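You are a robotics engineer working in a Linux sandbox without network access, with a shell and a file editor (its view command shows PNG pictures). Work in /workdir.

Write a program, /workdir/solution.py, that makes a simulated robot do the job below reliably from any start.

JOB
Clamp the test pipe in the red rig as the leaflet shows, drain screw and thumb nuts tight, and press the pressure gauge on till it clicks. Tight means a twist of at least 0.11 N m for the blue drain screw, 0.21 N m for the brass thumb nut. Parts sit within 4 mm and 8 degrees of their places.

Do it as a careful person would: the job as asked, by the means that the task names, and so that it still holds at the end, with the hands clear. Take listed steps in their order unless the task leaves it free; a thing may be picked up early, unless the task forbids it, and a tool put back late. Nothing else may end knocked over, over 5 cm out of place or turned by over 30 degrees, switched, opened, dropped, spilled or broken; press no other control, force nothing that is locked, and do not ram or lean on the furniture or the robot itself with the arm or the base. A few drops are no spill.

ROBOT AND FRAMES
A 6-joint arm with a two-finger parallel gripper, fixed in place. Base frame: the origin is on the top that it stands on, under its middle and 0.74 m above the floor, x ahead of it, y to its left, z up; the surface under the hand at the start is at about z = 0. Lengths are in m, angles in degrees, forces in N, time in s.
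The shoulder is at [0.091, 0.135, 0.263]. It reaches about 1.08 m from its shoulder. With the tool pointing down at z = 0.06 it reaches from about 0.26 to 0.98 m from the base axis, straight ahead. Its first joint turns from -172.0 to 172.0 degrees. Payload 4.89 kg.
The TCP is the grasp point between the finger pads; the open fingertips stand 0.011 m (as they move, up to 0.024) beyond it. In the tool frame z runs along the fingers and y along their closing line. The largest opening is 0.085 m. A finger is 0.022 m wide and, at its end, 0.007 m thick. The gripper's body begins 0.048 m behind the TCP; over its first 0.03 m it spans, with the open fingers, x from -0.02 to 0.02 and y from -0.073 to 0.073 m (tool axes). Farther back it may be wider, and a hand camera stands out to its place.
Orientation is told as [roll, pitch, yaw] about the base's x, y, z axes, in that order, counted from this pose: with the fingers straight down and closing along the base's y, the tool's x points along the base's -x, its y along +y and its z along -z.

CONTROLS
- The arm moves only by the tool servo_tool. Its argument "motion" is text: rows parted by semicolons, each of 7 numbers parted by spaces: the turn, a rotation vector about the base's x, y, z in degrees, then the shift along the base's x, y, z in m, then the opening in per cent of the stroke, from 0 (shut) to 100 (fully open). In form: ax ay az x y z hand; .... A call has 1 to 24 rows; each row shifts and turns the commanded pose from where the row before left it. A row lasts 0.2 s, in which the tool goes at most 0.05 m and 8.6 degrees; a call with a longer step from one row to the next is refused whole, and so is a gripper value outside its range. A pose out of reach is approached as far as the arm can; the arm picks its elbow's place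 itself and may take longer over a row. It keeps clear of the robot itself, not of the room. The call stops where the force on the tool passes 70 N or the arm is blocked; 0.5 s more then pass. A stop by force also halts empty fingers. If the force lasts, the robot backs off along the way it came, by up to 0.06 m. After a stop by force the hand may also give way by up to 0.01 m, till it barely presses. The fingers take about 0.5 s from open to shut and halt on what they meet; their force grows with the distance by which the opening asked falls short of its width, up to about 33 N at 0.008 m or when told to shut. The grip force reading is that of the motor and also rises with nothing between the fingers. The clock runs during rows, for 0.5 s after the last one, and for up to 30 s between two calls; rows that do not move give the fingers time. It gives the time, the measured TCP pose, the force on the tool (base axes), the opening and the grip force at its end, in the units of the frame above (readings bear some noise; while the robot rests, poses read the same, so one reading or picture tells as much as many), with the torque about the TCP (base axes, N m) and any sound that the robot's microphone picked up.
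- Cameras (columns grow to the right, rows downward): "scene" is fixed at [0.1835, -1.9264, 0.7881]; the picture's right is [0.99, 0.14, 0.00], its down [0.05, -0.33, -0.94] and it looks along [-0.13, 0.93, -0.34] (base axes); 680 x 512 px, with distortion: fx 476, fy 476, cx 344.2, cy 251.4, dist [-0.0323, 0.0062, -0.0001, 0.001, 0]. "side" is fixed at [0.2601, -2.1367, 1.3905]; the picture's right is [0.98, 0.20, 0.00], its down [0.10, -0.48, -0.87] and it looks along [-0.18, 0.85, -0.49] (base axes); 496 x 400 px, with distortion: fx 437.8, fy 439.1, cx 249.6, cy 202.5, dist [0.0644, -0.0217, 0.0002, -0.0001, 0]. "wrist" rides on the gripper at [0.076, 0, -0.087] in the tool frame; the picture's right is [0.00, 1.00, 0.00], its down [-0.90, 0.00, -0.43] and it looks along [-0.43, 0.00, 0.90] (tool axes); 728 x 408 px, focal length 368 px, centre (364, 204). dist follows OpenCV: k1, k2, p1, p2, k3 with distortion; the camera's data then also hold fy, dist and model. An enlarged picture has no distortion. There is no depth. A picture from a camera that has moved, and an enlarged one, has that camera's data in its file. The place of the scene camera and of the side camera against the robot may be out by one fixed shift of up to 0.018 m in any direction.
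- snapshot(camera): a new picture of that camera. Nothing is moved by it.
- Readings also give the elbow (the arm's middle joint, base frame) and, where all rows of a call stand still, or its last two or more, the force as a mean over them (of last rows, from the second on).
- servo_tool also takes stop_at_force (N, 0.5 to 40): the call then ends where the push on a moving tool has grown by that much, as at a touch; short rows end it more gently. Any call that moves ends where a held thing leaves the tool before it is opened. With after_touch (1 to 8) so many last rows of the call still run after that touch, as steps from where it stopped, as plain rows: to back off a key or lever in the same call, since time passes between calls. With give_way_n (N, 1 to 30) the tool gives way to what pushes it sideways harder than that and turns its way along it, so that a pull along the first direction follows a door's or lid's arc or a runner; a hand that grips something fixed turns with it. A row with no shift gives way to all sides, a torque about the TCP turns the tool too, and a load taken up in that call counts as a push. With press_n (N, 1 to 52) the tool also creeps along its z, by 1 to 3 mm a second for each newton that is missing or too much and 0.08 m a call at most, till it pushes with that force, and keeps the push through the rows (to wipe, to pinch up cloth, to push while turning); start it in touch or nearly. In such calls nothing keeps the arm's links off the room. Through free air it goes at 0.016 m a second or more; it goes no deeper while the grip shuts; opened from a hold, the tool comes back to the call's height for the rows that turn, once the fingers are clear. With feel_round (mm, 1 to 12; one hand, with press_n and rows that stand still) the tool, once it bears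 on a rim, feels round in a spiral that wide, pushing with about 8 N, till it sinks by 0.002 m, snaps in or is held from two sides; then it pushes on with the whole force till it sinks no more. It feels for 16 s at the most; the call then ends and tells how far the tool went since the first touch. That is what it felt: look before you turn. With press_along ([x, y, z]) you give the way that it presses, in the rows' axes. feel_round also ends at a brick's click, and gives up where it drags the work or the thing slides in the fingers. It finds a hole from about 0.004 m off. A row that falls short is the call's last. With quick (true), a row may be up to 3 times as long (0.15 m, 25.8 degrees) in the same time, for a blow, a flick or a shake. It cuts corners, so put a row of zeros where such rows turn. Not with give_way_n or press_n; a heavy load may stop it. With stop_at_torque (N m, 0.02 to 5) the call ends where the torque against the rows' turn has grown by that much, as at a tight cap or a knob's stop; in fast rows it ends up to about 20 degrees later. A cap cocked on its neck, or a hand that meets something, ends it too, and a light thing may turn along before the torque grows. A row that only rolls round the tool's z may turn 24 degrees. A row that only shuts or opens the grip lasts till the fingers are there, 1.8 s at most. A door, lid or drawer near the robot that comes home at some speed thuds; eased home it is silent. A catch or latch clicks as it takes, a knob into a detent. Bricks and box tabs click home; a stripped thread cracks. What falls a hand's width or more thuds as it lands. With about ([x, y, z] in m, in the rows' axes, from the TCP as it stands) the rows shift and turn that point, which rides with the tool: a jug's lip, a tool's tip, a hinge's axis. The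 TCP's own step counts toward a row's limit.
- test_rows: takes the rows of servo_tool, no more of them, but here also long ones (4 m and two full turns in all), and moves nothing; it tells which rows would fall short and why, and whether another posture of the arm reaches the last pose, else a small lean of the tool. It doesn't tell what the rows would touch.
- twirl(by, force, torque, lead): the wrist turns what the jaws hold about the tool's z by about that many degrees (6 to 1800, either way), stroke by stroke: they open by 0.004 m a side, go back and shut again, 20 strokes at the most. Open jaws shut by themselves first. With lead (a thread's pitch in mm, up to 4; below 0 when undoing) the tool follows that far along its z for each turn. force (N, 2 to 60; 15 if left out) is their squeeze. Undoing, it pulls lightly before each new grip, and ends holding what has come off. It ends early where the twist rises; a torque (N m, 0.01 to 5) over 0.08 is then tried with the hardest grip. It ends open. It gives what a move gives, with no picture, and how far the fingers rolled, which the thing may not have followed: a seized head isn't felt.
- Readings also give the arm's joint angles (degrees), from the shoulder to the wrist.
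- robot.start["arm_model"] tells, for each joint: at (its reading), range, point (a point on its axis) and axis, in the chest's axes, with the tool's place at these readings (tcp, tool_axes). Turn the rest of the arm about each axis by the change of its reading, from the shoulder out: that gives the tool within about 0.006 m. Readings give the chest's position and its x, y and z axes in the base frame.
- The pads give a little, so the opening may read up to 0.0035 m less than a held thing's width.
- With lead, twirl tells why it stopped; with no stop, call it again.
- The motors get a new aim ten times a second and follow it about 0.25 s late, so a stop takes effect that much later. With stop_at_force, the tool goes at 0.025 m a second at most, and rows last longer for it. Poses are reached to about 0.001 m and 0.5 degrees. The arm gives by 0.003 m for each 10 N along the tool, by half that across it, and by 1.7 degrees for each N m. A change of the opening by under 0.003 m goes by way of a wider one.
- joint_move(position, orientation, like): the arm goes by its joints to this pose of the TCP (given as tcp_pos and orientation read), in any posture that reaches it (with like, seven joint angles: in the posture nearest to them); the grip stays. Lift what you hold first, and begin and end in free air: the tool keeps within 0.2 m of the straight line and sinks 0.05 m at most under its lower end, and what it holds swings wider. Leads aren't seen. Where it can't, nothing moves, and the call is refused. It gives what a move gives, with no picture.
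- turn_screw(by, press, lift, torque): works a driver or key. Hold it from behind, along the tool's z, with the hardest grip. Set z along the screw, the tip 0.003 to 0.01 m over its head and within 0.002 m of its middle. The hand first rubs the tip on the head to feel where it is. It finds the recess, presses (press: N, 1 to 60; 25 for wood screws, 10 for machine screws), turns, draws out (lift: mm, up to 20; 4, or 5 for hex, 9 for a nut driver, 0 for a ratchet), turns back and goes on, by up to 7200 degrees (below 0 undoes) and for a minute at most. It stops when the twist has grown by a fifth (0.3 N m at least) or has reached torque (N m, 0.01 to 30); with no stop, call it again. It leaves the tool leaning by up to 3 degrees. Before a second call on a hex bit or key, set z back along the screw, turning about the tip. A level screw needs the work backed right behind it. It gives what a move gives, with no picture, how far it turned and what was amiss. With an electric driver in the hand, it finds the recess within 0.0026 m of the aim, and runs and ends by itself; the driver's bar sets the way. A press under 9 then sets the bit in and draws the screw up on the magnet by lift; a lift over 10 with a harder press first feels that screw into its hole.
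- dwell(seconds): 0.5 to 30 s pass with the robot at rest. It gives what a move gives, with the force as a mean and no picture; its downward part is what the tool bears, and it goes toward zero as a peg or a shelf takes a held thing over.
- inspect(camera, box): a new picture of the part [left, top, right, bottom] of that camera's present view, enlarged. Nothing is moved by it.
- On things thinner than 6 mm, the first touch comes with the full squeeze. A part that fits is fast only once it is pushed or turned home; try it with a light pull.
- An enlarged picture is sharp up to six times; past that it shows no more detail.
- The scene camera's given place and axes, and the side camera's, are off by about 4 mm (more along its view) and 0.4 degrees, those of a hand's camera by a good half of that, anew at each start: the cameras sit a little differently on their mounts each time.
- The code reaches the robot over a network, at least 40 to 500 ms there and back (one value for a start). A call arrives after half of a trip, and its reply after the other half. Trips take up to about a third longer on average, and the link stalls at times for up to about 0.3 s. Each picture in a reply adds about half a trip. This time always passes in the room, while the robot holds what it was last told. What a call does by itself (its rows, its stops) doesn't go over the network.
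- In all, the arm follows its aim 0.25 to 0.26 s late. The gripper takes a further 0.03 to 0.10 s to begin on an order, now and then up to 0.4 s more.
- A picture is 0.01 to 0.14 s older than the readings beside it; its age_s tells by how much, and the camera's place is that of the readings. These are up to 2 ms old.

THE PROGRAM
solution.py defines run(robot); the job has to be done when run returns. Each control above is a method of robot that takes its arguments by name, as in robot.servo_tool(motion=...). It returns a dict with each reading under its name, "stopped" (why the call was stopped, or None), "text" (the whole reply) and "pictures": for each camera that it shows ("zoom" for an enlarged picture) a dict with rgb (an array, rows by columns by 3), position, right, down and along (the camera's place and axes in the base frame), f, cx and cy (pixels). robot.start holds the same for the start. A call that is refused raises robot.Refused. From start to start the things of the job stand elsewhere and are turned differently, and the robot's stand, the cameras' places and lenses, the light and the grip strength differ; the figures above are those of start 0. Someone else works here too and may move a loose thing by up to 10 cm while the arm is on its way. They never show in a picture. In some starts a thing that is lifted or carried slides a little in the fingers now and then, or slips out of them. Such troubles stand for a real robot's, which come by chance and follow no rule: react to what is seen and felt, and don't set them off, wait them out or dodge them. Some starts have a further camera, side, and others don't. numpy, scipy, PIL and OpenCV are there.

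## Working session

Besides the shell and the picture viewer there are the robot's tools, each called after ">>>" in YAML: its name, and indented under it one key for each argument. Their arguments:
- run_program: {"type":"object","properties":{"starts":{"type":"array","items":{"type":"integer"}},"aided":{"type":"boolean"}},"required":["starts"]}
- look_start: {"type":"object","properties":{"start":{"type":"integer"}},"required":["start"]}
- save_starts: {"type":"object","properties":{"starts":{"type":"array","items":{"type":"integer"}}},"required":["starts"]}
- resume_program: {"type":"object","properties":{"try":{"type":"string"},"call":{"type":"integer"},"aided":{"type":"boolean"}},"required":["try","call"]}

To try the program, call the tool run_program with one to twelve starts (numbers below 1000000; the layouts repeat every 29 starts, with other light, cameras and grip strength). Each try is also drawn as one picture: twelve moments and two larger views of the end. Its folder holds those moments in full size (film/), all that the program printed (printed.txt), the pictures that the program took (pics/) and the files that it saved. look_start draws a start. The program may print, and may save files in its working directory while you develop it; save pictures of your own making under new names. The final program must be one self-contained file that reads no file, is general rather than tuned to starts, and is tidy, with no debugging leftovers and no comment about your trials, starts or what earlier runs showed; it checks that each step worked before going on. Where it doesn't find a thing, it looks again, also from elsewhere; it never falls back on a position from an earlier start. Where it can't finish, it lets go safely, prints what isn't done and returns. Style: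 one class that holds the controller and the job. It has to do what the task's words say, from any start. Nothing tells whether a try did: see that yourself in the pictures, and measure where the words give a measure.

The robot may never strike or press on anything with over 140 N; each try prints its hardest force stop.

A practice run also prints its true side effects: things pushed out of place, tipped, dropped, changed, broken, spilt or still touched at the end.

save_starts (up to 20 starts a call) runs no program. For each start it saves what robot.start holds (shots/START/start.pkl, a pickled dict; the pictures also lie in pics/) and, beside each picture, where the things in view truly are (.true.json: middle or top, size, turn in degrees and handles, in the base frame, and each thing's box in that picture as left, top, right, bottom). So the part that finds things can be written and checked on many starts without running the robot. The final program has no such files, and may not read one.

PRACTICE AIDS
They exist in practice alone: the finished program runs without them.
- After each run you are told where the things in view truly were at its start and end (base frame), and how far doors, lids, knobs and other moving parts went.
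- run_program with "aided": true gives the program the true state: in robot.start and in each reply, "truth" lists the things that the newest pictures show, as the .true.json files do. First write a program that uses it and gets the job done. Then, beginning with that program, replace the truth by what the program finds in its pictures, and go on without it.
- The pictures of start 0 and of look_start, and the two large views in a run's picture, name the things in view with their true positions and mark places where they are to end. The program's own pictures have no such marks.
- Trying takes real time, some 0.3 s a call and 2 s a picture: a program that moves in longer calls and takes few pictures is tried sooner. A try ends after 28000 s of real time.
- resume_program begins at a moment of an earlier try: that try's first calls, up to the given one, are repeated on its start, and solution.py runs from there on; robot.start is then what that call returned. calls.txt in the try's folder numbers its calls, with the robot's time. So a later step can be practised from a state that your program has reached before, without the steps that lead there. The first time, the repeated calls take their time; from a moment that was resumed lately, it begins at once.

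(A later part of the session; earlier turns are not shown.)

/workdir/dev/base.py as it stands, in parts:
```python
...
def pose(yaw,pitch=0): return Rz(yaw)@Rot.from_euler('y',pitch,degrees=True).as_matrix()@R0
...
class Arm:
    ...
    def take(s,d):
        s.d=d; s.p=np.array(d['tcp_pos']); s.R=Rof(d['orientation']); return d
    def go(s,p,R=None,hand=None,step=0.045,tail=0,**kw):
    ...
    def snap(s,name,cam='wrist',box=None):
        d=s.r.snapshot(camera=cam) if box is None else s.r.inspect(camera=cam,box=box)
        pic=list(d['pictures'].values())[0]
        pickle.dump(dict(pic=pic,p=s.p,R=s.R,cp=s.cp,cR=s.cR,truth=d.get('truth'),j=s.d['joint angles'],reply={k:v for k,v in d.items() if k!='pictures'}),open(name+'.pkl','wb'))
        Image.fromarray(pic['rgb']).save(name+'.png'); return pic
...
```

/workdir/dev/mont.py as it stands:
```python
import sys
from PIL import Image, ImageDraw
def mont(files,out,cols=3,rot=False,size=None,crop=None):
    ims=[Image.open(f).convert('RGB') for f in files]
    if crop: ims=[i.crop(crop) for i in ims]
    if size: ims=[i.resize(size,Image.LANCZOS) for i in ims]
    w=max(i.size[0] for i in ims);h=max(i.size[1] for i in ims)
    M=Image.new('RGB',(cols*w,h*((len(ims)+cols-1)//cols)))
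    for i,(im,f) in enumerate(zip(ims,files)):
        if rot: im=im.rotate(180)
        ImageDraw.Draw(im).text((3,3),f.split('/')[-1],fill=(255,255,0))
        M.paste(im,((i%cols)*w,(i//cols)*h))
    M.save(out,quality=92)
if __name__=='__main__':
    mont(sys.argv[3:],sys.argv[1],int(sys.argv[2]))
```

View /workdir/view/a.png

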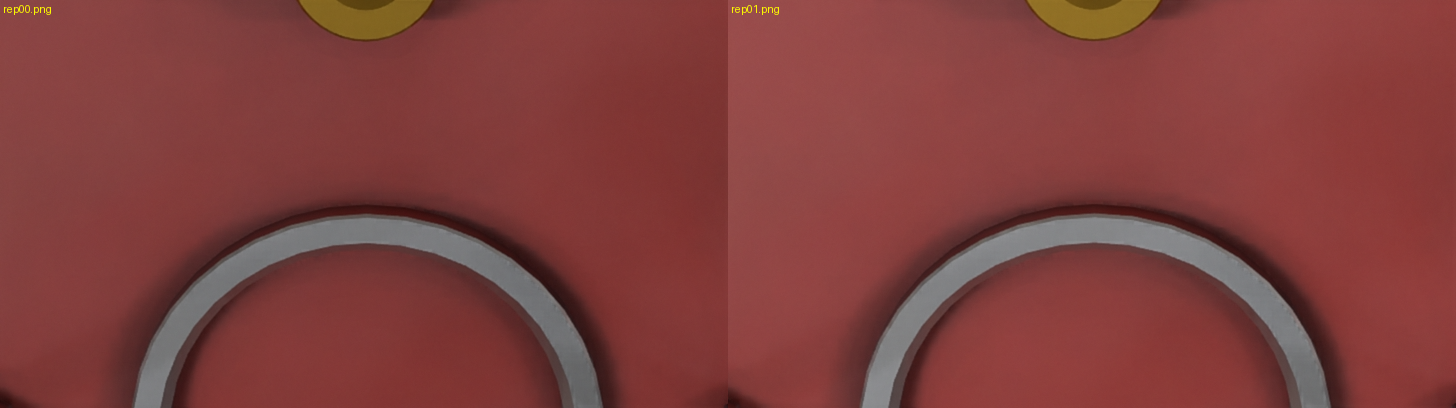

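```bash
cd /workdir; cat >> dev/base.py <<'E'
    def rel(s,p,R=None,hand=None,**kw):
        s.cp,s.cR=s.p,s.R; return s.go(p,R,hand,**kw)
    def settle(s,p,R,tol=0.0004):
        for i in range(4):
            s.rel(p,R)
            if np.linalg.norm((s.p-p)[:2])<tol: break
    def grip(s,hand,n=3):
        s.hand=hand; return s.take(s.r.servo_tool(motion=';'.join(['0 0 0 0 0 0 %.1f'%hand]*n)))
    def log(s,tag):
        d=s.d; print(tag,d['t'],d['tcp_pos'],d['orientation'],'F',d.get('mean force',d['force']),'T',d['wrist_torque'],'w',d['grip_width'],d['gripper_force'],'j7',d['joint angles'][-1],'|',d['stopped'],'|',
          {k:v for k,v in d.items() if k not in ('t','tcp_pos','orientation','force','mean force','wrist_torque','grip_width','gripper_force','joint angles','stopped','text','pictures','elbow','chest position','chest axes','truth') and 'allow' not in k})
    def truth(s,name):
        d=s.r.snapshot(camera='scene'); print('   TRUE',[(t['centre'],t['yaw'],t['tilt']) for t in d['truth'] if name in t['name']])
    def pick(s,xy,tipz,w,yaw,name):
        s.rel([s.p[0],s.p[1],0.27]); s.rel([*xy,0.27],pose(yaw),(w+0.014)/0.085*100)
        z=tipz+ext(w); s.rel([*xy,z+0.01],pose(yaw)); s.settle([*xy,z],pose(yaw)); s.log('at'); s.grip(0); s.log('grip')
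        off=s.p-[*xy,0]; s.snap(name+'_g',box=[214,200,514,368])
        s.rel([*s.p[:2],0.27]); s.log('lift'); return off
def ext(w): return np.sqrt(0.05715**2-(w/2-0.0052)**2)-0.0326
O=np.array([0.5195,-0.3107,0])
E
cat dev/base.py > solution.py; cat >> solution.py <<'E'
def run(robot):
    a=Arm(robot)
    a.go([0.5,-0.2,0.42],pose(0)); a.go([0.3,-0.3,0.3],pose(0))
    off=a.pick([0.215,-0.269],0.0195,0.024,45,'screw'); a.truth('screw')
    B=O+[0,-0.07,0]; R=pose(30)
    a.rel(B+[0,0,0.27],R); a.rel(B+[0,0,0.03+off[2]+0.015],R); a.snap('screw_h',box=[214,170,514,338])
    a.settle(B+[0,0,0.03+off[2]+0.003],R); a.log('above')
    a.rel(B+[0,0,0.03+off[2]-0.012],R,step=0.002,stop_at_force=4); a.log('touch'); a.truth('screw')
    for i in range(5):
        a.take(robot.servo_tool(motion=';'.join(['0 0 -15 0 0 0 0']*2),press_n=4)); a.log('turn')
    a.truth('screw')
    d=a.take(robot.twirl(by=360,force=20,torque=0.15,lead=1.0)); print(d['text']); a.truth('screw')
    a.snap('screw_e')
E
```

```text
(no output)
```

>>> run_program:
  starts: [3]
  aided: true

```text
start 3: the program ran to its end; ended at 65 s after 30 calls; force stops 0; side effects: none; picture: runs/010_start3/film.png
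truly, at the start (base frame, m): black seal middle [0.432, -0.194, 0.01], turned -109.0 degrees; test pipe middle [0.337, -0.229, 0.04], turned -156.0 degrees; orange plug middle [0.297, -0.398, 0.026], turned -106.0 degrees; clamp bar middle [0.431, -0.451, 0.006], turned 174.0 degrees; black washer middle [0.741, -0.209, 0.004], turned -132.0 degrees; black washer middle [0.799, -0.33, 0.004], turned -102.0 degrees; blue drain screw middle [0.215, -0.269, 0.017], turned 125.0 degrees; brass thumb nut middle [0.629, -0.232, 0.008], turned -2.0 degrees; brass thumb nut middle [0.855, -0.214, 0.008], turned 29.0 degrees; pressure gauge middle [0.728, -0.367, 0.039], turned -171.0 degrees; leaflet middle [0.501, -0.014, 0.133], turned 3.0 degrees
truly, at the end (base frame, m): black seal middle [0.432, -0.194, 0.01], turned -109.0 degrees; test pipe middle [0.337, -0.229, 0.04], turned -156.0 degrees; orange plug middle [0.297, -0.398, 0.026], turned -106.0 degrees; clamp bar middle [0.431, -0.451, 0.006], turned 174.0 degrees; black washer middle [0.741, -0.209, 0.004], turned -132.0 degrees; black washer middle [0.799, -0.33, 0.004], turned -102.0 degrees; blue drain screw middle [0.52, -0.38, 0.041], turned -40.0 degrees; brass thumb nut middle [0.629, -0.232, 0.008], turned -2.0 degrees; brass thumb nut middle [0.855, -0.214, 0.008], turned 29.0 degrees; pressure gauge middle [0.728, -0.367, 0.039], turned -171.0 degrees; leaflet middle [0.501, -0.014, 0.133], turned 3.0 degrees
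at 13.9 [0.2145, -0.2689, 0.0443] [0.0, -0.1, 45.0] F [0.2, 0.3, -0.2] T [-0.01, 0.01, 0.0] w 0.0378 0.1 j7 -130.8 | None | {}
grip 15.6 [0.2145, -0.2688, 0.0442] [0.1, -0.1, 45.0] F [-0.08, 0.01, 0.13] T [-0.01, 0.01, -0.01] w 0.0246 43.3 j7 -130.8 | None | {}
lift 18.4 [0.214, -0.2684, 0.2704] [0.1, -0.1, 45.0] F [0.4, -0.2, -1.1] T [0.0, -0.02, -0.04] w 0.0246 42.4 j7 -130.9 | None | {}
   TRUE [([0.214, -0.269, 0.243], 125.0, 0)]
above 27.2 [0.5193, -0.381, 0.0774] [0.1, 0.3, 30.2] F [-0.9, 0.8, -0.1] T [0.01, 0.0, 0.01] w 0.0246 43.1 j7 -82.7 | None | {}
touch 29.2 [0.5198, -0.3802, 0.0709] [0.0, 0.1, 30.2] F [0.9, 0.3, 0.6] T [0.0, -0.06, 0.0] w 0.0246 42.9 j7 -82.7 | stopped in row 5: the force on the tool changed by as much as was asked; the commanded pose now lies on the row's line, as far along as the tool got | {'stopped in row 5': "the force on the tool changed by as much as was asked; the commanded pose now lies on the row's line, as far along as the tool got"}
   TRUE [([0.52, -0.38, 0.043], 110.0, 0)]
turn 31.1 [0.5197, -0.3801, 0.0708] [0.0, -0.1, 0.0] F [3.7, 3.3, 4.3] T [0.03, 0.04, -0.01] w 0.0246 43.4 j7 -52.6 | None | {}
turn 32.5 [0.5197, -0.38, 0.0707] [0.0, -0.1, -29.7] F [2.5, 2.6, 3.0] T [0.01, 0.02, -0.01] w 0.0246 42.7 j7 -22.8 | None | {}
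turn 33.8 [0.5198, -0.38, 0.0706] [0.1, 0.1, -60.1] F [4.4, 2.0, 2.9] T [-0.13, 0.2, 0.03] w 0.0246 42.6 j7 7.5 | None | {}
turn 35.2 [0.5198, -0.38, 0.0705] [0.1, 0.1, -89.8] F [4.9, 1.6, 1.9] T [-0.04, 0.22, 0.05] w 0.0246 43.1 j7 37.2 | None | {}
turn 36.5 [0.5199, -0.38, 0.0704] [0.1, 0.2, -119.8] F [4.0, 1.8, 2.5] T [0.1, 0.01, 0.0] w 0.0246 42.6 j7 67.2 | None | {}
   TRUE [([0.52, -0.38, 0.043], -40.0, 0)]
t: 63.7
tcp_pos: [0.52, -0.3799, 0.0692]
orientation: [0.3, 0.5, -119.8]
force: [0.5, -0.2, 0.5]
mean force: [0.05, 0.18, -0.04]
wrist_torque: [-0.01, 0.01, -0.03]
grip_width: 0.0371
gripper_force: 0.0
joint angles: [-52.8, 33.6, 0.0, 107.7, 141.4, 89.4, 67.0]
elbow: [0.2053, -0.1817, 0.6165]
chest position: [-0.0001, -0.0, 0.263]
chest axes: [[1.0, 0.0, 0.0], [0.0, 1.0, 0.0], [0.0, 0.0, 1.0]]
fingers rolled: 360.0
strokes: 3
   TRUE [([0.52, -0.38, 0.041], -40.0, 0)]
```

```bash
cd /workdir; python3 dev/mont.py view/a.jpg 3 runs/010_start3/screw_?.png; tail -3 runs/010_start3/calls.txt; cat >> dev/base.py <<'E'
def rows(L): return ';'.join(' '.join('%.6f'%v for v in r) for r in L)
def strokes(a,n,deg,lead,w,tq,step=24,name=None):
    op=(w+0.009)/0.085*100
    for i in range(n):
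        k=int(np.ceil(deg/24))
        a.take(a.r.servo_tool(motion=rows([[0,0,0,0,0,0,op]]+[[0,0,deg/k,0,0,0,op]]*k+[[0,0,0,0,0,0,op],[0,0,0,0,0,0,0]]))); 
        k=int(np.ceil(deg/step))
        a.take(a.r.servo_tool(motion=rows([[0,0,-deg/k,0,0,-lead*deg/k/360,0]]*k),stop_at_torque=tq)); a.log('stroke'); a.hand=0
        if a.d['stopped']: 
            a.take(a.r.dwell(seconds=0.5)); a.log('dwell'); break
E
cat dev/base.py > solution.py; cat >> solution.py <<'E'
def run(robot):
    a=Arm(robot)
    strokes(a,18,170,0.00125,0.025,0.08); a.truth('screw')
    for i in range(8):
        a.take(robot.servo_tool(motion=rows([[0,0,-3,0,0,0,0]]+[[0,0,0,0,0,0,0]]*4))); a.log('tighten')
        if abs(a.d['wrist_torque'][2])>0.25: break
    a.truth('screw')
    a.grip(45); a.log('open')
E
```

```text
28 63.7 s twirl
29 64.0 s snapshot
30 64.5 s snapshot
```

View /workdir/view/a.jpg

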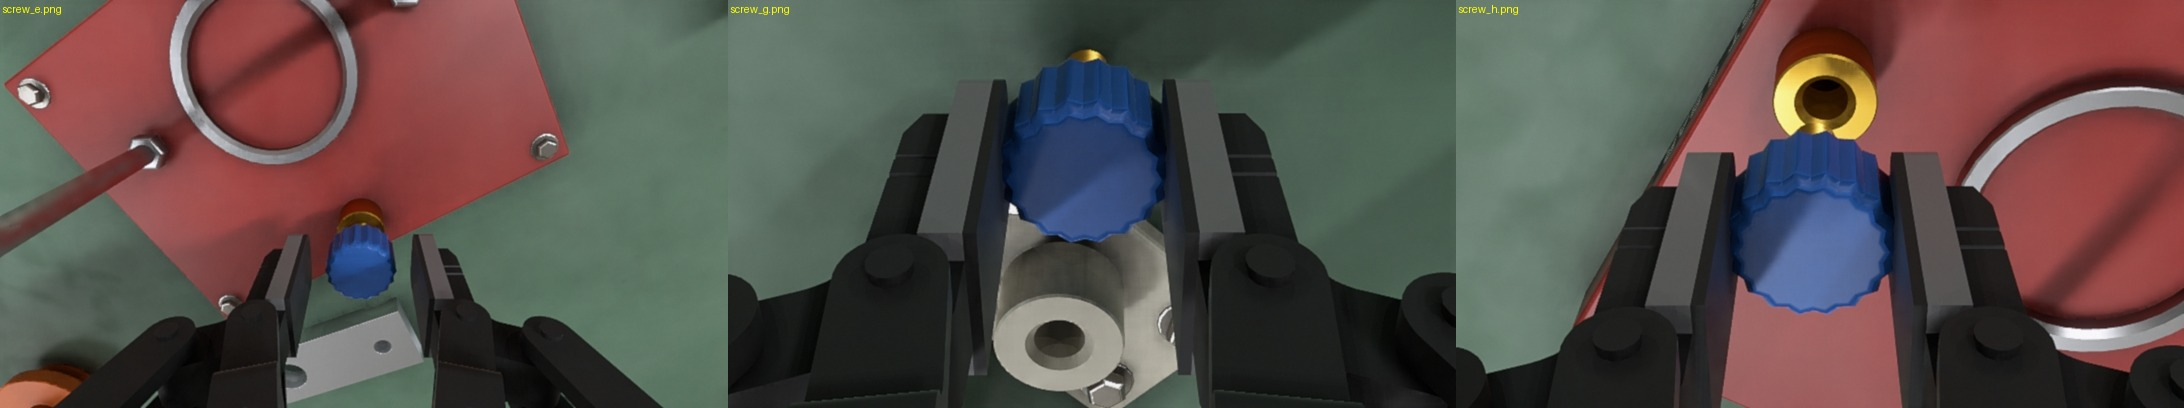

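>>> resume_program:
  try: "runs/010_start3"
  call: 28
  aided: true

```text
start 3: the program ran to its end; ended at 119 s after 24 calls; force stops 0; side effects: none; picture: runs/011_start3/film.png
truly, at the start (base frame, m): black seal middle [0.432, -0.194, 0.01], turned -109.0 degrees; test pipe middle [0.337, -0.229, 0.04], turned -156.0 degrees; orange plug middle [0.297, -0.398, 0.026], turned -106.0 degrees; clamp bar middle [0.431, -0.451, 0.006], turned 174.0 degrees; black washer middle [0.741, -0.209, 0.004], turned -132.0 degrees; black washer middle [0.799, -0.33, 0.004], turned -102.0 degrees; blue drain screw middle [0.215, -0.269, 0.017], turned 125.0 degrees; brass thumb nut middle [0.629, -0.232, 0.008], turned -2.0 degrees; brass thumb nut middle [0.855, -0.214, 0.008], turned 29.0 degrees; pressure gauge middle [0.728, -0.367, 0.039], turned -171.0 degrees; leaflet middle [0.501, -0.014, 0.133], turned 3.0 degrees
truly, at the end (base frame, m): black seal middle [0.432, -0.194, 0.01], turned -109.0 degrees; test pipe middle [0.337, -0.229, 0.04], turned -156.0 degrees; orange plug middle [0.297, -0.398, 0.026], turned -106.0 degrees; clamp bar middle [0.431, -0.451, 0.006], turned 174.0 degrees; black washer middle [0.741, -0.209, 0.004], turned -132.0 degrees; black washer middle [0.799, -0.33, 0.004], turned -102.0 degrees; blue drain screw middle [0.52, -0.38, 0.038], turned 71.0 degrees; brass thumb nut middle [0.629, -0.232, 0.008], turned -2.0 degrees; brass thumb nut middle [0.855, -0.214, 0.008], turned 29.0 degrees; pressure gauge middle [0.728, -0.367, 0.039], turned -171.0 degrees; leaflet middle [0.501, -0.014, 0.133], turned 3.0 degrees
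stroke 69.7 [0.5199, -0.3799, 0.0688] [0.3, 0.1, -119.8] F [0.4, 0.4, 0.2] T [-0.02, 0.01, -0.05] w 0.025 42.4 j7 67.2 | None | {}
stroke 75.9 [0.5198, -0.3801, 0.0688] [0.3, 0.5, -119.9] F [-1.2, 0.3, 2.3] T [0.01, 0.07, 0.03] w 0.0249 43.1 j7 67.1 | None | {}
stroke 82.1 [0.5198, -0.38, 0.0674] [0.3, 0.1, -119.8] F [-0.4, -1.0, -0.1] T [-0.02, 0.0, -0.01] w 0.0248 42.9 j7 67.2 | None | {}
stroke 88.4 [0.5198, -0.3799, 0.0665] [0.4, 0.3, -119.9] F [0.0, 1.1, 3.1] T [0.0, 0.01, 0.02] w 0.0248 43.0 j7 67.2 | None | {}
stroke 94.5 [0.5196, -0.3804, 0.0655] [0.1, 0.2, -120.0] F [-0.9, -3.3, 0.3] T [0.0, 0.07, -0.01] w 0.0248 42.9 j7 67.3 | None | {}
stroke 100.3 [0.5199, -0.3803, 0.0648] [0.8, 1.2, -44.1] F [0.8, 0.7, 0.0] T [-0.13, 0.22, -0.02] w 0.0248 43.0 j7 -8.8 | stopped in row 6: the torque grew by the amount asked; the commanded pose is now the measured one | {'stopped in row 6': 'the torque grew by the amount asked; the commanded pose is now the measured one'}
dwell 101.7 [0.5198, -0.3803, 0.0648] [0.9, 1.1, -43.9] F [0.74, 1.23, 0.51] T [-0.21, 0.26, -0.01] w 0.0248 43.0 j7 -9.0 | None | {}
   TRUE [([0.52, -0.38, 0.038], 95.0, 0)]
tighten 104.0 [0.5197, -0.3802, 0.0648] [0.9, 0.8, -47.1] F [0.53, 0.26, 0.24] T [0.01, 0.03, 0.03] w 0.0248 42.4 j7 -5.9 | None | {}
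tighten 105.9 [0.5197, -0.3802, 0.0648] [0.9, 0.8, -49.8] F [0.23, 0.18, 0.14] T [0.0, 0.02, -0.01] w 0.0248 42.9 j7 -3.1 | None | {}
tighten 107.7 [0.5197, -0.3801, 0.0648] [0.9, 0.8, -52.9] F [0.31, 0.24, 0.16] T [0.01, -0.02, -0.03] w 0.0248 42.9 j7 0.0 | None | {}
tighten 109.6 [0.5197, -0.3801, 0.0648] [0.9, 0.8, -55.9] F [-0.26, 0.13, 0.2] T [-0.01, 0.01, 0.01] w 0.0248 42.3 j7 3.0 | None | {}
tighten 111.5 [0.5197, -0.3801, 0.0648] [0.9, 0.8, -59.0] F [-0.05, -0.23, 0.2] T [0.04, 0.0, 0.0] w 0.0248 42.5 j7 6.1 | None | {}
tighten 113.3 [0.5197, -0.3801, 0.0647] [0.8, 0.8, -62.1] F [0.08, -0.08, 0.19] T [0.01, 0.02, -0.01] w 0.0248 42.8 j7 9.1 | None | {}
tighten 115.2 [0.5197, -0.3801, 0.0647] [0.9, 0.9, -65.0] F [1.27, 2.33, 0.45] T [-0.01, 0.0, 0.07] w 0.0248 42.5 j7 12.0 | None | {}
tighten 117.1 [0.5197, -0.3801, 0.0647] [0.9, 0.9, -67.9] F [0.21, 0.49, 0.14] T [0.01, 0.0, -0.01] w 0.0248 43.0 j7 14.9 | None | {}
   TRUE [([0.52, -0.38, 0.038], 71.0, 0)]
open 119.2 [0.5196, -0.38, 0.0647] [1.2, 0.5, -67.9] F [0.01, -0.08, 0.37] T [0.0, 0.02, 0.02] w 0.0384 0.1 j7 14.8 | None | {}
```

```bash
cd /workdir; cat >> dev/base.py <<'E'
def torque(a,n=4):
    T=[a.take(a.r.dwell(seconds=0.5))['wrist_torque'] for _ in range(n)]; return np.round(np.mean(T,0),3)
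def strokes(a,n,deg,lead,w,tq,squeeze,step=24):
    op=(w+0.009)/0.085*100; sh=(w-squeeze)/0.085*100
    for i in range(n):
        k=int(np.ceil(deg/24))
        a.take(a.r.servo_tool(motion=rows([[0,0,0,0,0,0,op]]+[[0,0,deg/k,0,0,0,op]]*k+[[0,0,0,0,0,0,op],[0,0,0,0,0,0,sh]]))); 
        k=int(np.ceil(deg/step))
        a.take(a.r.servo_tool(motion=rows([[0,0,-deg/k,0,0,-lead*deg/k/360,sh]]*k),stop_at_torque=tq)); a.log('stroke'); a.hand=sh
        if a.d['stopped']: 
            print('T',torque(a)); break
E
cat dev/base.py > solution.py; cat >> solution.py <<'E'
def run(robot):
    a=Arm(robot); a.hand=45
    a.rel([0.52,-0.38,0.09]); a.rel([0.52,-0.38,0.09],pose(-15)); a.settle([0.52,-0.38,0.0652],pose(-15)); a.log('re')
    strokes(a,18,120,0.00125,0.025,0.07,0.003); a.truth('screw')
    a.grip(45); a.rel(a.p,pose(110)); a.grip(0); print(torque(a))
    for i in range(14):
        a.take(robot.servo_tool(motion=rows([[0,0,-3,0,0,0,0]]))); a.log('tighten'); T=torque(a,3); print(T)
        if abs(T[2])>0.25: break
    a.truth('screw')
    a.grip(45); a.log('open'); a.truth('screw')
E
```

```text
(no output)
```

>>> resume_program:
  try: "runs/011_start3"
  call: 52
  aided: true

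```text
start 3: the program ran to its end; ended at 234 s after 77 calls; force stops 0; side effects: none; picture: runs/012_start3/film.png
truly, at the start (base frame, m): black seal middle [0.432, -0.194, 0.01], turned -109.0 degrees; test pipe middle [0.337, -0.229, 0.04], turned -156.0 degrees; orange plug middle [0.297, -0.398, 0.026], turned -106.0 degrees; clamp bar middle [0.431, -0.451, 0.006], turned 174.0 degrees; black washer middle [0.741, -0.209, 0.004], turned -132.0 degrees; black washer middle [0.799, -0.33, 0.004], turned -102.0 degrees; blue drain screw middle [0.215, -0.269, 0.017], turned 125.0 degrees; brass thumb nut middle [0.629, -0.232, 0.008], turned -2.0 degrees; brass thumb nut middle [0.855, -0.214, 0.008], turned 29.0 degrees; pressure gauge middle [0.728, -0.367, 0.039], turned -171.0 degrees; leaflet middle [0.501, -0.014, 0.133], turned 3.0 degrees
truly, at the end (base frame, m): black seal middle [0.432, -0.194, 0.01], turned -109.0 degrees; test pipe middle [0.337, -0.229, 0.04], turned -156.0 degrees; orange plug middle [0.297, -0.398, 0.026], turned -106.0 degrees; clamp bar middle [0.431, -0.451, 0.006], turned 174.0 degrees; black washer middle [0.741, -0.209, 0.004], turned -132.0 degrees; black washer middle [0.799, -0.33, 0.004], turned -102.0 degrees; blue drain screw middle [0.52, -0.38, 0.036], turned 111.0 degrees; brass thumb nut middle [0.629, -0.232, 0.008], turned -2.0 degrees; brass thumb nut middle [0.855, -0.214, 0.008], turned 29.0 degrees; pressure gauge middle [0.728, -0.367, 0.039], turned -171.0 degrees; leaflet middle [0.501, -0.014, 0.133], turned 3.0 degrees
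 0.01] w 0.0243 8.5 j7 -37.2 | None | {}
stroke 151.8 [0.5201, -0.3802, 0.0628] [0.1, 0.1, -15.0] F [0.7, 0.8, 3.0] T [0.01, -0.03, 0.03] w 0.0248 9.1 j7 -37.5 | None | {}
stroke 156.7 [0.5196, -0.3801, 0.0623] [0.0, 0.2, 37.0] F [0.0, -0.3, 1.1] T [-0.04, -0.03, -0.07] w 0.0248 8.5 j7 -89.5 | stopped in row 5: the torque grew by the amount asked; the commanded pose is now the measured one | {'stopped in row 5': 'the torque grew by the amount asked; the commanded pose is now the measured one'}
T [-0.02   0.005 -0.012]
   TRUE [([0.52, -0.38, 0.036], 136.0, 0)]
[-0.008 -0.018 -0.007]
tighten 175.2 [0.5197, -0.3799, 0.0621] [0.1, 0.1, 107.3] F [0.0, -0.7, 1.3] T [0.01, -0.03, 0.06] w 0.0246 42.6 j7 -159.8 | None | {}
[0.    0.    0.027]
tighten 180.4 [0.5197, -0.3799, 0.0621] [0.1, 0.1, 104.4] F [0.5, 0.0, -0.3] T [-0.02, -0.05, 0.11] w 0.0246 43.1 j7 -156.9 | None | {}
[-0.007  0.017  0.063]
tighten 185.4 [0.5198, -0.3799, 0.0621] [0.1, 0.1, 101.4] F [-0.5, 0.3, 0.5] T [0.01, 0.03, 0.07] w 0.0246 43.3 j7 -153.9 | None | {}
[-0.01   0.003  0.097]
tighten 190.5 [0.5197, -0.38, 0.0621] [0.1, 0.1, 98.6] F [1.0, 2.7, 0.9] T [0.04, 0.04, 0.11] w 0.0246 42.8 j7 -151.1 | None | {}
[-0.01   0.097  0.073]
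tighten 195.6 [0.5198, -0.38, 0.0621] [0.3, 0.0, 95.4] F [1.5, 3.1, 1.5] T [0.01, -0.01, 0.15] w 0.0246 42.5 j7 -147.9 | None | {}
[0.023 0.127 0.097]
tighten 200.8 [0.5198, -0.38, 0.062] [0.3, 0.0, 92.4] F [1.9, 3.1, 0.1] T [0.09, 0.25, 0.17] w 0.0246 43.0 j7 -144.8 | None | {}
[0.037 0.213 0.047]
tighten 206.2 [0.5198, -0.38, 0.062] [0.2, -0.2, 89.5] F [0.2, 0.9, -0.1] T [-0.06, 0.11, 0.2] w 0.0246 43.0 j7 -142.0 | None | {}
[-0.04   0.163  0.127]
tighten 211.4 [0.5198, -0.38, 0.062] [0.2, -0.1, 86.7] F [4.6, -1.5, 0.2] T [-0.01, 0.1, 0.17] w 0.0246 43.3 j7 -139.2 | None | {}
[-0.01   0.087  0.163]
tighten 216.5 [0.5198, -0.3799, 0.0619] [0.3, 0.1, 83.7] F [0.9, -0.6, 0.2] T [0.02, 0.05, 0.17] w 0.0246 42.5 j7 -136.1 | None | {}
[0.027 0.05  0.197]
tighten 221.7 [0.5197, -0.3796, 0.0619] [-0.2, 0.0, 80.6] F [3.3, 0.2, -0.1] T [-0.03, 0.05, 0.22] w 0.0246 42.7 j7 -133.2 | None | {}
[0.    0.083 0.053]
tighten 226.9 [0.52, -0.3798, 0.0617] [-0.1, 0.0, 77.7] F [4.8, 1.1, 0.0] T [0.05, -0.03, 0.37] w 0.0245 42.6 j7 -130.3 | None | {}
[0.02  0.003 0.26 ]
   TRUE [([0.52, -0.38, 0.036], 110.0, 0)]
open 233.6 [0.52, -0.3798, 0.0617] [-0.1, -0.1, 77.6] F [0.34, -0.14, 0.37] T [0.01, 0.0, -0.02] w 0.0381 0.1 j7 -130.1 | None | {}
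   TRUE [([0.52, -0.38, 0.036], 111.0, 0)]
```

```bash
cd /workdir; tail -2 runs/012_start3/calls.txt; cat >> dev/base.py <<'E'
def put(a,name,xy,zb,off,yaw,entry,w,F=8):
    R=pose(yaw); P=np.array([*xy,0])
    a.rel([a.p[0],a.p[1],0.29]); a.rel(P+[0,0,0.29],R); a.rel(P+[0,0,entry+off[2]+0.02],R); a.snap(name+'_h',box=[114,128,614,408])
    a.settle(P+[0,0,entry+off[2]+0.003],R); a.log('above')
    a.rel(P+[0,0,zb+off[2]-0.004],R,step=0.003,stop_at_force=F); a.log('touch'); print('   bottom',a.p[2]-off[2],'want',zb); a.truth(name)
    a.grip((w+0.01)/0.085*100); a.rel(a.p+[0,0,0.04]); a.snap(name+'_e',box=[114,0,614,280]); a.rel([a.p[0],a.p[1],0.29]); a.truth(name)
E
cat dev/base.py > solution.py; cat >> solution.py <<'E'
def run(robot):
    a=Arm(robot); a.hand=45
    off=a.pick([0.432,-0.194],0.0095,0.039,0,'seal'); put(a,'seal',O[:2],0.015,off,45,0.021,0.04)
    off=a.pick([0.337,-0.229],0.05,0.048,-45,'pipe'); put(a,'pipe',O[:2],0.023,off,45,0.035,0.048)
    off=a.pick([0.297,-0.398],0.022,0.018,0,'plug'); put(a,'plug',O[:2],0.091,off,45,0.103,0.018)
    off=a.pick([0.431,-0.451],0.002,0.04,-6,'bar'); put(a,'bar',O[:2],0.111,off,0,0.150,0.04)
    off=a.pick([0.741,-0.209],0.0015,0.022,0,'washer'); put(a,'washer',O[:2]+[0.058,0],0.123,off,0,0.150,0.022)
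    off=a.pick([0.799,-0.33],0.0015,0.022,0,'washer'); put(a,'washer',O[:2]-[0.058,0],0.123,off,0,0.150,0.022)
E
```

```text
128 233.6 s servo_tool
129 234.0 s snapshot
```

>>> resume_program:
  try: "runs/012_start3"
  call: 128
  aided: true

```text
start 3: the program ran to its end; ended at 419 s after 138 calls; force stops 0; side effects: none; picture: runs/013_start3/film.png
truly, at the start (base frame, m): black seal middle [0.432, -0.194, 0.01], turned -109.0 degrees; test pipe middle [0.337, -0.229, 0.04], turned -156.0 degrees; orange plug middle [0.297, -0.398, 0.026], turned -106.0 degrees; clamp bar middle [0.431, -0.451, 0.006], turned 174.0 degrees; black washer middle [0.741, -0.209, 0.004], turned -132.0 degrees; black washer middle [0.799, -0.33, 0.004], turned -102.0 degrees; blue drain screw middle [0.215, -0.269, 0.017], turned 125.0 degrees; brass thumb nut middle [0.629, -0.232, 0.008], turned -2.0 degrees; brass thumb nut middle [0.855, -0.214, 0.008], turned 29.0 degrees; pressure gauge middle [0.728, -0.367, 0.039], turned -171.0 degrees; leaflet middle [0.501, -0.014, 0.133], turned 3.0 degrees
truly, at the end (base frame, m): black seal middle [0.52, -0.31, 0.026], turned -65.0 degrees; test pipe middle [0.52, -0.311, 0.064], turned -66.0 degrees; orange plug middle [0.52, -0.311, 0.118], turned -61.0 degrees; clamp bar middle [0.521, -0.31, 0.118], turned 180.0 degrees; black washer middle [0.579, -0.31, 0.128], turned -137.0 degrees; black washer middle [0.463, -0.31, 0.128], turned -102.0 degrees; blue drain screw middle [0.52, -0.38, 0.036], turned 111.0 degrees; brass thumb nut middle [0.629, -0.232, 0.008], turned -2.0 degrees; brass thumb nut middle [0.855, -0.214, 0.008], turned 29.0 degrees; pressure gauge middle [0.728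, -0.367, 0.039], turned -171.0 degrees; leaflet middle [0.501, -0.014, 0.133], turned 3.0 degrees
.0, -0.1] F [-0.4, 0.3, -1.3] T [0.0, 0.06, 0.03] w 0.04 42.7 j7 -48.0 | stopped in row 11: the force on the tool changed by as much as was asked; the commanded pose now lies on the row's line, as far along as the tool got | {'stopped in row 11': "the force on the tool changed by as much as was asked; the commanded pose now lies on the row's line, as far along as the tool got"}
   bottom 0.12840000000000001 want 0.111
   TRUE [([0.521, -0.311, 0.13], 180.0, 0)]
   TRUE [([0.521, -0.31, 0.118], 180.0, 0)]
at 363.4 [0.7412, -0.2092, 0.026] [0.1, -0.5, 0.1] F [-0.7, -0.3, -0.1] T [-0.01, -0.05, -0.01] w 0.0354 0.1 j7 -28.1 | None | {}
grip 365.2 [0.7407, -0.21, 0.0261] [-0.3, -0.3, 0.1] F [-0.02, -0.33, 0.31] T [0.02, 0.01, 0.04] w 0.021 42.9 j7 -28.0 | None | {}
lift 368.1 [0.7382, -0.209, 0.2714] [-0.3, -0.3, 0.1] F [0.4, 0.0, -0.4] T [0.0, -0.02, 0.01] w 0.021 42.7 j7 -28.0 | None | {}
above 377.5 [0.5774, -0.3112, 0.179] [-0.2, 0.0, -0.3] F [-0.1, 0.9, -1.0] T [-0.03, 0.02, 0.0] w 0.021 42.6 j7 -43.4 | None | {}
touch 379.1 [0.5778, -0.3109, 0.1751] [-0.2, 0.0, -0.3] F [0.5, 0.7, 0.6] T [0.01, -0.04, 0.0] w 0.021 42.6 j7 -43.4 | stopped in row 4: the force on the tool changed by as much as was asked; the commanded pose now lies on the row's line, as far along as the tool got | {'stopped in row 4': "the force on the tool changed by as much as was asked; the commanded pose now lies on the row's line, as far along as the tool got"}
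   bottom 0.149 want 0.123
   TRUE [([0.578, -0.311, 0.153], -134.0, 0), ([0.799, -0.33, 0.004], -102.0, 0)]
   TRUE [([0.578, -0.309, 0.128], -136.0, 0), ([0.799, -0.33, 0.004], -102.0, 0)]
at 394.4 [0.7988, -0.3303, 0.026] [0.2, -0.1, -0.2] F [-0.7, -0.5, -0.2] T [-0.01, 0.02, 0.0] w 0.0366 0.1 j7 -33.5 | None | {}
grip 396.1 [0.7988, -0.3303, 0.026] [0.2, -0.1, -0.2] F [0.11, 0.09, 0.53] T [0.03, 0.0, 0.03] w 0.0214 43.2 j7 -33.6 | None | {}
lift 398.9 [0.7983, -0.3303, 0.2701] [0.3, -0.1, -0.1] F [0.5, -0.6, -0.7] T [0.02, 0.0, -0.02] w 0.0214 42.6 j7 -33.6 | None | {}
above 408.9 [0.4609, -0.3103, 0.1791] [-0.1, 0.3, 0.0] F [0.5, -0.4, 0.1] T [-0.01, -0.01, -0.01] w 0.0214 42.8 j7 -52.9 | None | {}
touch 412.1 [0.4613, -0.3107, 0.1473] [0.2, -0.5, 0.0] F [-1.7, 0.9, 6.0] T [0.04, 0.0, 0.02] w 0.0214 42.7 j7 -53.3 | None | {}
   bottom 0.12129999999999999 want 0.123
   TRUE [([0.578, -0.31, 0.138], -136.0, 7), ([0.462, -0.311, 0.125], -102.0, 0)]
   TRUE [([0.579, -0.31, 0.128], -137.0, 0), ([0.463, -0.31, 0.128], -102.0, 0)]
```

```bash
cd /workdir; d=$(ls -d runs/*|tail -1); echo $d; cut -c1-150 $d/printed.txt; tail -1 $d/calls.txt; python3 -c "
import sys; sys.path.insert(0,'dev')
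from mont import mont
mont(['$d/%s_%s.png'%(k,s) for k in 'seal pipe plug bar washer'.split() for s in 'ghe'],'view/a.jpg',3,size=(620,348))"
```

```text
runs/013_start3
at 241.7 [0.4318, -0.1943, 0.0323] [0.3, -0.1, 0.1] F [0.2, 0.6, 0.1] T [0.0, 0.0, 0.02] w 0.0531 0.1 j7 -46.4 | None | {}
grip 243.3 [0.4314, -0.1948, 0.0327] [0.3, -0.1, 0.1] F [0.14, 0.14, 0.41] T [-0.02, -0.01, 0.02] w 0.0411 42.7 j7 -46.5 | None | {}
lift 246.2 [0.4285, -0.1946, 0.2711] [0.2, -0.2, 0.1] F [-0.2, -0.5, -0.4] T [-0.03, 0.01, 0.01] w 0.0411 42.5 j7 -46.9 | None | {}
above 256.3 [0.5187, -0.3106, 0.0563] [0.1, 0.1, 45.0] F [0.0, 0.9, -1.0] T [0.01, 0.04, 0.0] w 0.0411 42.6 j7 -93.1 | None | {}
touch 258.1 [0.5198, -0.3099, 0.0489] [0.2, 0.0, 45.0] F [0.5, 0.6, 1.2] T [0.05, 0.03, 0.02] w 0.0411 43.1 j7 -92.9 | stopped in row 5: the force on 
   bottom 0.0162 want 0.015
   TRUE [([0.519, -0.31, 0.026], -64.0, 0)]
   TRUE [([0.519, -0.31, 0.026], -64.0, 0)]
at 273.9 [0.3371, -0.2288, 0.0715] [-0.3, -0.1, -45.1] F [0.6, 0.2, -0.6] T [0.0, 0.01, -0.01] w 0.0625 0.1 j7 -16.1 | None | {}
grip 275.6 [0.337, -0.229, 0.0715] [0.1, 0.1, -44.6] F [0.04, -0.01, 0.33] T [-0.01, 0.04, -0.02] w 0.0486 42.8 j7 -16.9 | None | {}
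lift 278.2 [0.3358, -0.2273, 0.2685] [0.1, 0.2, -44.6] F [0.1, 0.1, -2.4] T [0.04, 0.0, 0.01] w 0.0486 42.8 j7 -16.9 | None | {}
above 286.0 [0.5198, -0.3107, 0.1106] [0.1, 0.0, 44.9] F [0.1, -0.4, -1.8] T [0.02, 0.01, -0.02] w 0.0486 43.0 j7 -92.9 | None | {}
touch 287.5 [0.5195, -0.3109, 0.1062] [0.1, 0.0, 44.9] F [-0.4, 0.6, -2.9] T [0.01, -0.01, -0.03] w 0.0486 42.6 j7 -92.9 | stopped in row 3: the force
   bottom 0.03470000000000001 want 0.023
   TRUE [([0.52, -0.311, 0.074], -66.0, 0)]
   TRUE [([0.52, -0.311, 0.064], -66.0, 0)]
at 301.8 [0.297, -0.3982, 0.0462] [0.1, 0.2, 0.0] F [0.2, -0.7, 0.1] T [-0.01, -0.02, 0.0] w 0.0314 0.0 j7 -76.0 | None | {}
grip 303.9 [0.2971, -0.3979, 0.0464] [0.0, 0.2, 0.0] F [-0.07, -0.11, 0.27] T [-0.02, -0.03, 0.0] w 0.0178 43.1 j7 -75.9 | None | {}
lift 306.5 [0.2976, -0.3991, 0.2699] [0.0, 0.2, 0.0] F [0.6, 1.1, -1.6] T [0.01, 0.01, 0.03] w 0.0178 42.5 j7 -75.9 | None | {}
above 316.3 [0.5192, -0.3107, 0.1527] [-0.6, 0.3, 45.1] F [0.8, -0.6, 0.0] T [0.04, -0.02, -0.02] w 0.0178 42.5 j7 -93.1 | None | {}
touch 318.6 [0.5183, -0.3104, 0.1389] [-0.2, -0.1, 45.1] F [2.0, -0.8, 1.3] T [-0.09, -0.11, 0.01] w 0.0178 42.9 j7 -93.2 | stopped in row 7: the forc
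   bottom 0.0925 want 0.091
   TRUE [([0.519, -0.31, 0.118], -61.0, 0)]
   TRUE [([0.519, -0.31, 0.118], -62.0, 0)]
at 332.1 [0.4313, -0.4511, 0.0249] [-0.1, -0.1, -6.0] F [1.0, 0.4, 0.4] T [0.02, -0.01, 0.01] w 0.0537 0.1 j7 -57.8 | None | {}
grip 333.7 [0.4311, -0.452, 0.0247] [0.0, -0.1, -6.0] F [0.04, 0.0, 0.66] T [0.0, -0.08, 0.0] w 0.04 42.8 j7 -57.9 | None | {}
lift 336.5 [0.4314, -0.4524, 0.2681] [-0.1, -0.1, -6.0] F [-0.8, -0.3, -1.2] T [0.01, -0.02, 0.04] w 0.04 42.4 j7 -57.9 | None | {}
above 346.0 [0.5195, -0.3109, 0.1771] [0.2, -0.1, -0.2] F [0.3, -0.5, -0.6] T [0.03, -0.01, -0.01] w 0.04 42.5 j7 -48.0 | None | {}
touch 349.0 [0.5205, -0.3113, 0.1531] [0.1, 0.0, -0.1] F [-0.4, 0.3, -1.3] T [0.0, 0.06, 0.03] w 0.04 42.7 j7 -48.0 | stopped in row 11: the force on 
   bottom 0.12840000000000001 want 0.111
   TRUE [([0.521, -0.311, 0.13], 180.0, 0)]
   TRUE [([0.521, -0.31, 0.118], 180.0, 0)]
at 363.4 [0.7412, -0.2092, 0.026] [0.1, -0.5, 0.1] F [-0.7, -0.3, -0.1] T [-0.01, -0.05, -0.01] w 0.0354 0.1 j7 -28.1 | None | {}
grip 365.2 [0.7407, -0.21, 0.0261] [-0.3, -0.3, 0.1] F [-0.02, -0.33, 0.31] T [0.02, 0.01, 0.04] w 0.021 42.9 j7 -28.0 | None | {}
lift 368.1 [0.7382, -0.209, 0.2714] [-0.3, -0.3, 0.1] F [0.4, 0.0, -0.4] T [0.0, -0.02, 0.01] w 0.021 42.7 j7 -28.0 | None | {}
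above 377.5 [0.5774, -0.3112, 0.179] [-0.2, 0.0, -0.3] F [-0.1, 0.9, -1.0] T [-0.03, 0.02, 0.0] w 0.021 42.6 j7 -43.4 | None | {}
touch 379.1 [0.5778, -0.3109, 0.1751] [-0.2, 0.0, -0.3] F [0.5, 0.7, 0.6] T [0.01, -0.04, 0.0] w 0.021 42.6 j7 -43.4 | stopped in row 4: the force on 
   bottom 0.149 want 0.123
   TRUE [([0.578, -0.311, 0.153], -134.0, 0), ([0.799, -0.33, 0.004], -102.0, 0)]
   TRUE [([0.578, -0.309, 0.128], -136.0, 0), ([0.799, -0.33, 0.004], -102.0, 0)]
at 394.4 [0.7988, -0.3303, 0.026] [0.2, -0.1, -0.2] F [-0.7, -0.5, -0.2] T [-0.01, 0.02, 0.0] w 0.0366 0.1 j7 -33.5 | None | {}
grip 396.1 [0.7988, -0.3303, 0.026] [0.2, -0.1, -0.2] F [0.11, 0.09, 0.53] T [0.03, 0.0, 0.03] w 0.0214 43.2 j7 -33.6 | None | {}
lift 398.9 [0.7983, -0.3303, 0.2701] [0.3, -0.1, -0.1] F [0.5, -0.6, -0.7] T [0.02, 0.0, -0.02] w 0.0214 42.6 j7 -33.6 | None | {}
above 408.9 [0.4609, -0.3103, 0.1791] [-0.1, 0.3, 0.0] F [0.5, -0.4, 0.1] T [-0.01, -0.01, -0.01] w 0.0214 42.8 j7 -52.9 | None | {}
touch 412.1 [0.4613, -0.3107, 0.1473] [0.2, -0.5, 0.0] F [-1.7, 0.9, 6.0] T [0.04, 0.0, 0.02] w 0.0214 42.7 j7 -53.3 | None | {}
   bottom 0.12129999999999999 want 0.123
   TRUE [([0.578, -0.31, 0.138], -136.0, 7), ([0.462, -0.311, 0.125], -102.0, 0)]
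   TRUE [([0.579, -0.31, 0.128], -137.0, 0), ([0.463, -0.31, 0.128], -102.0, 0)]
266 418.8 s snapshot
```

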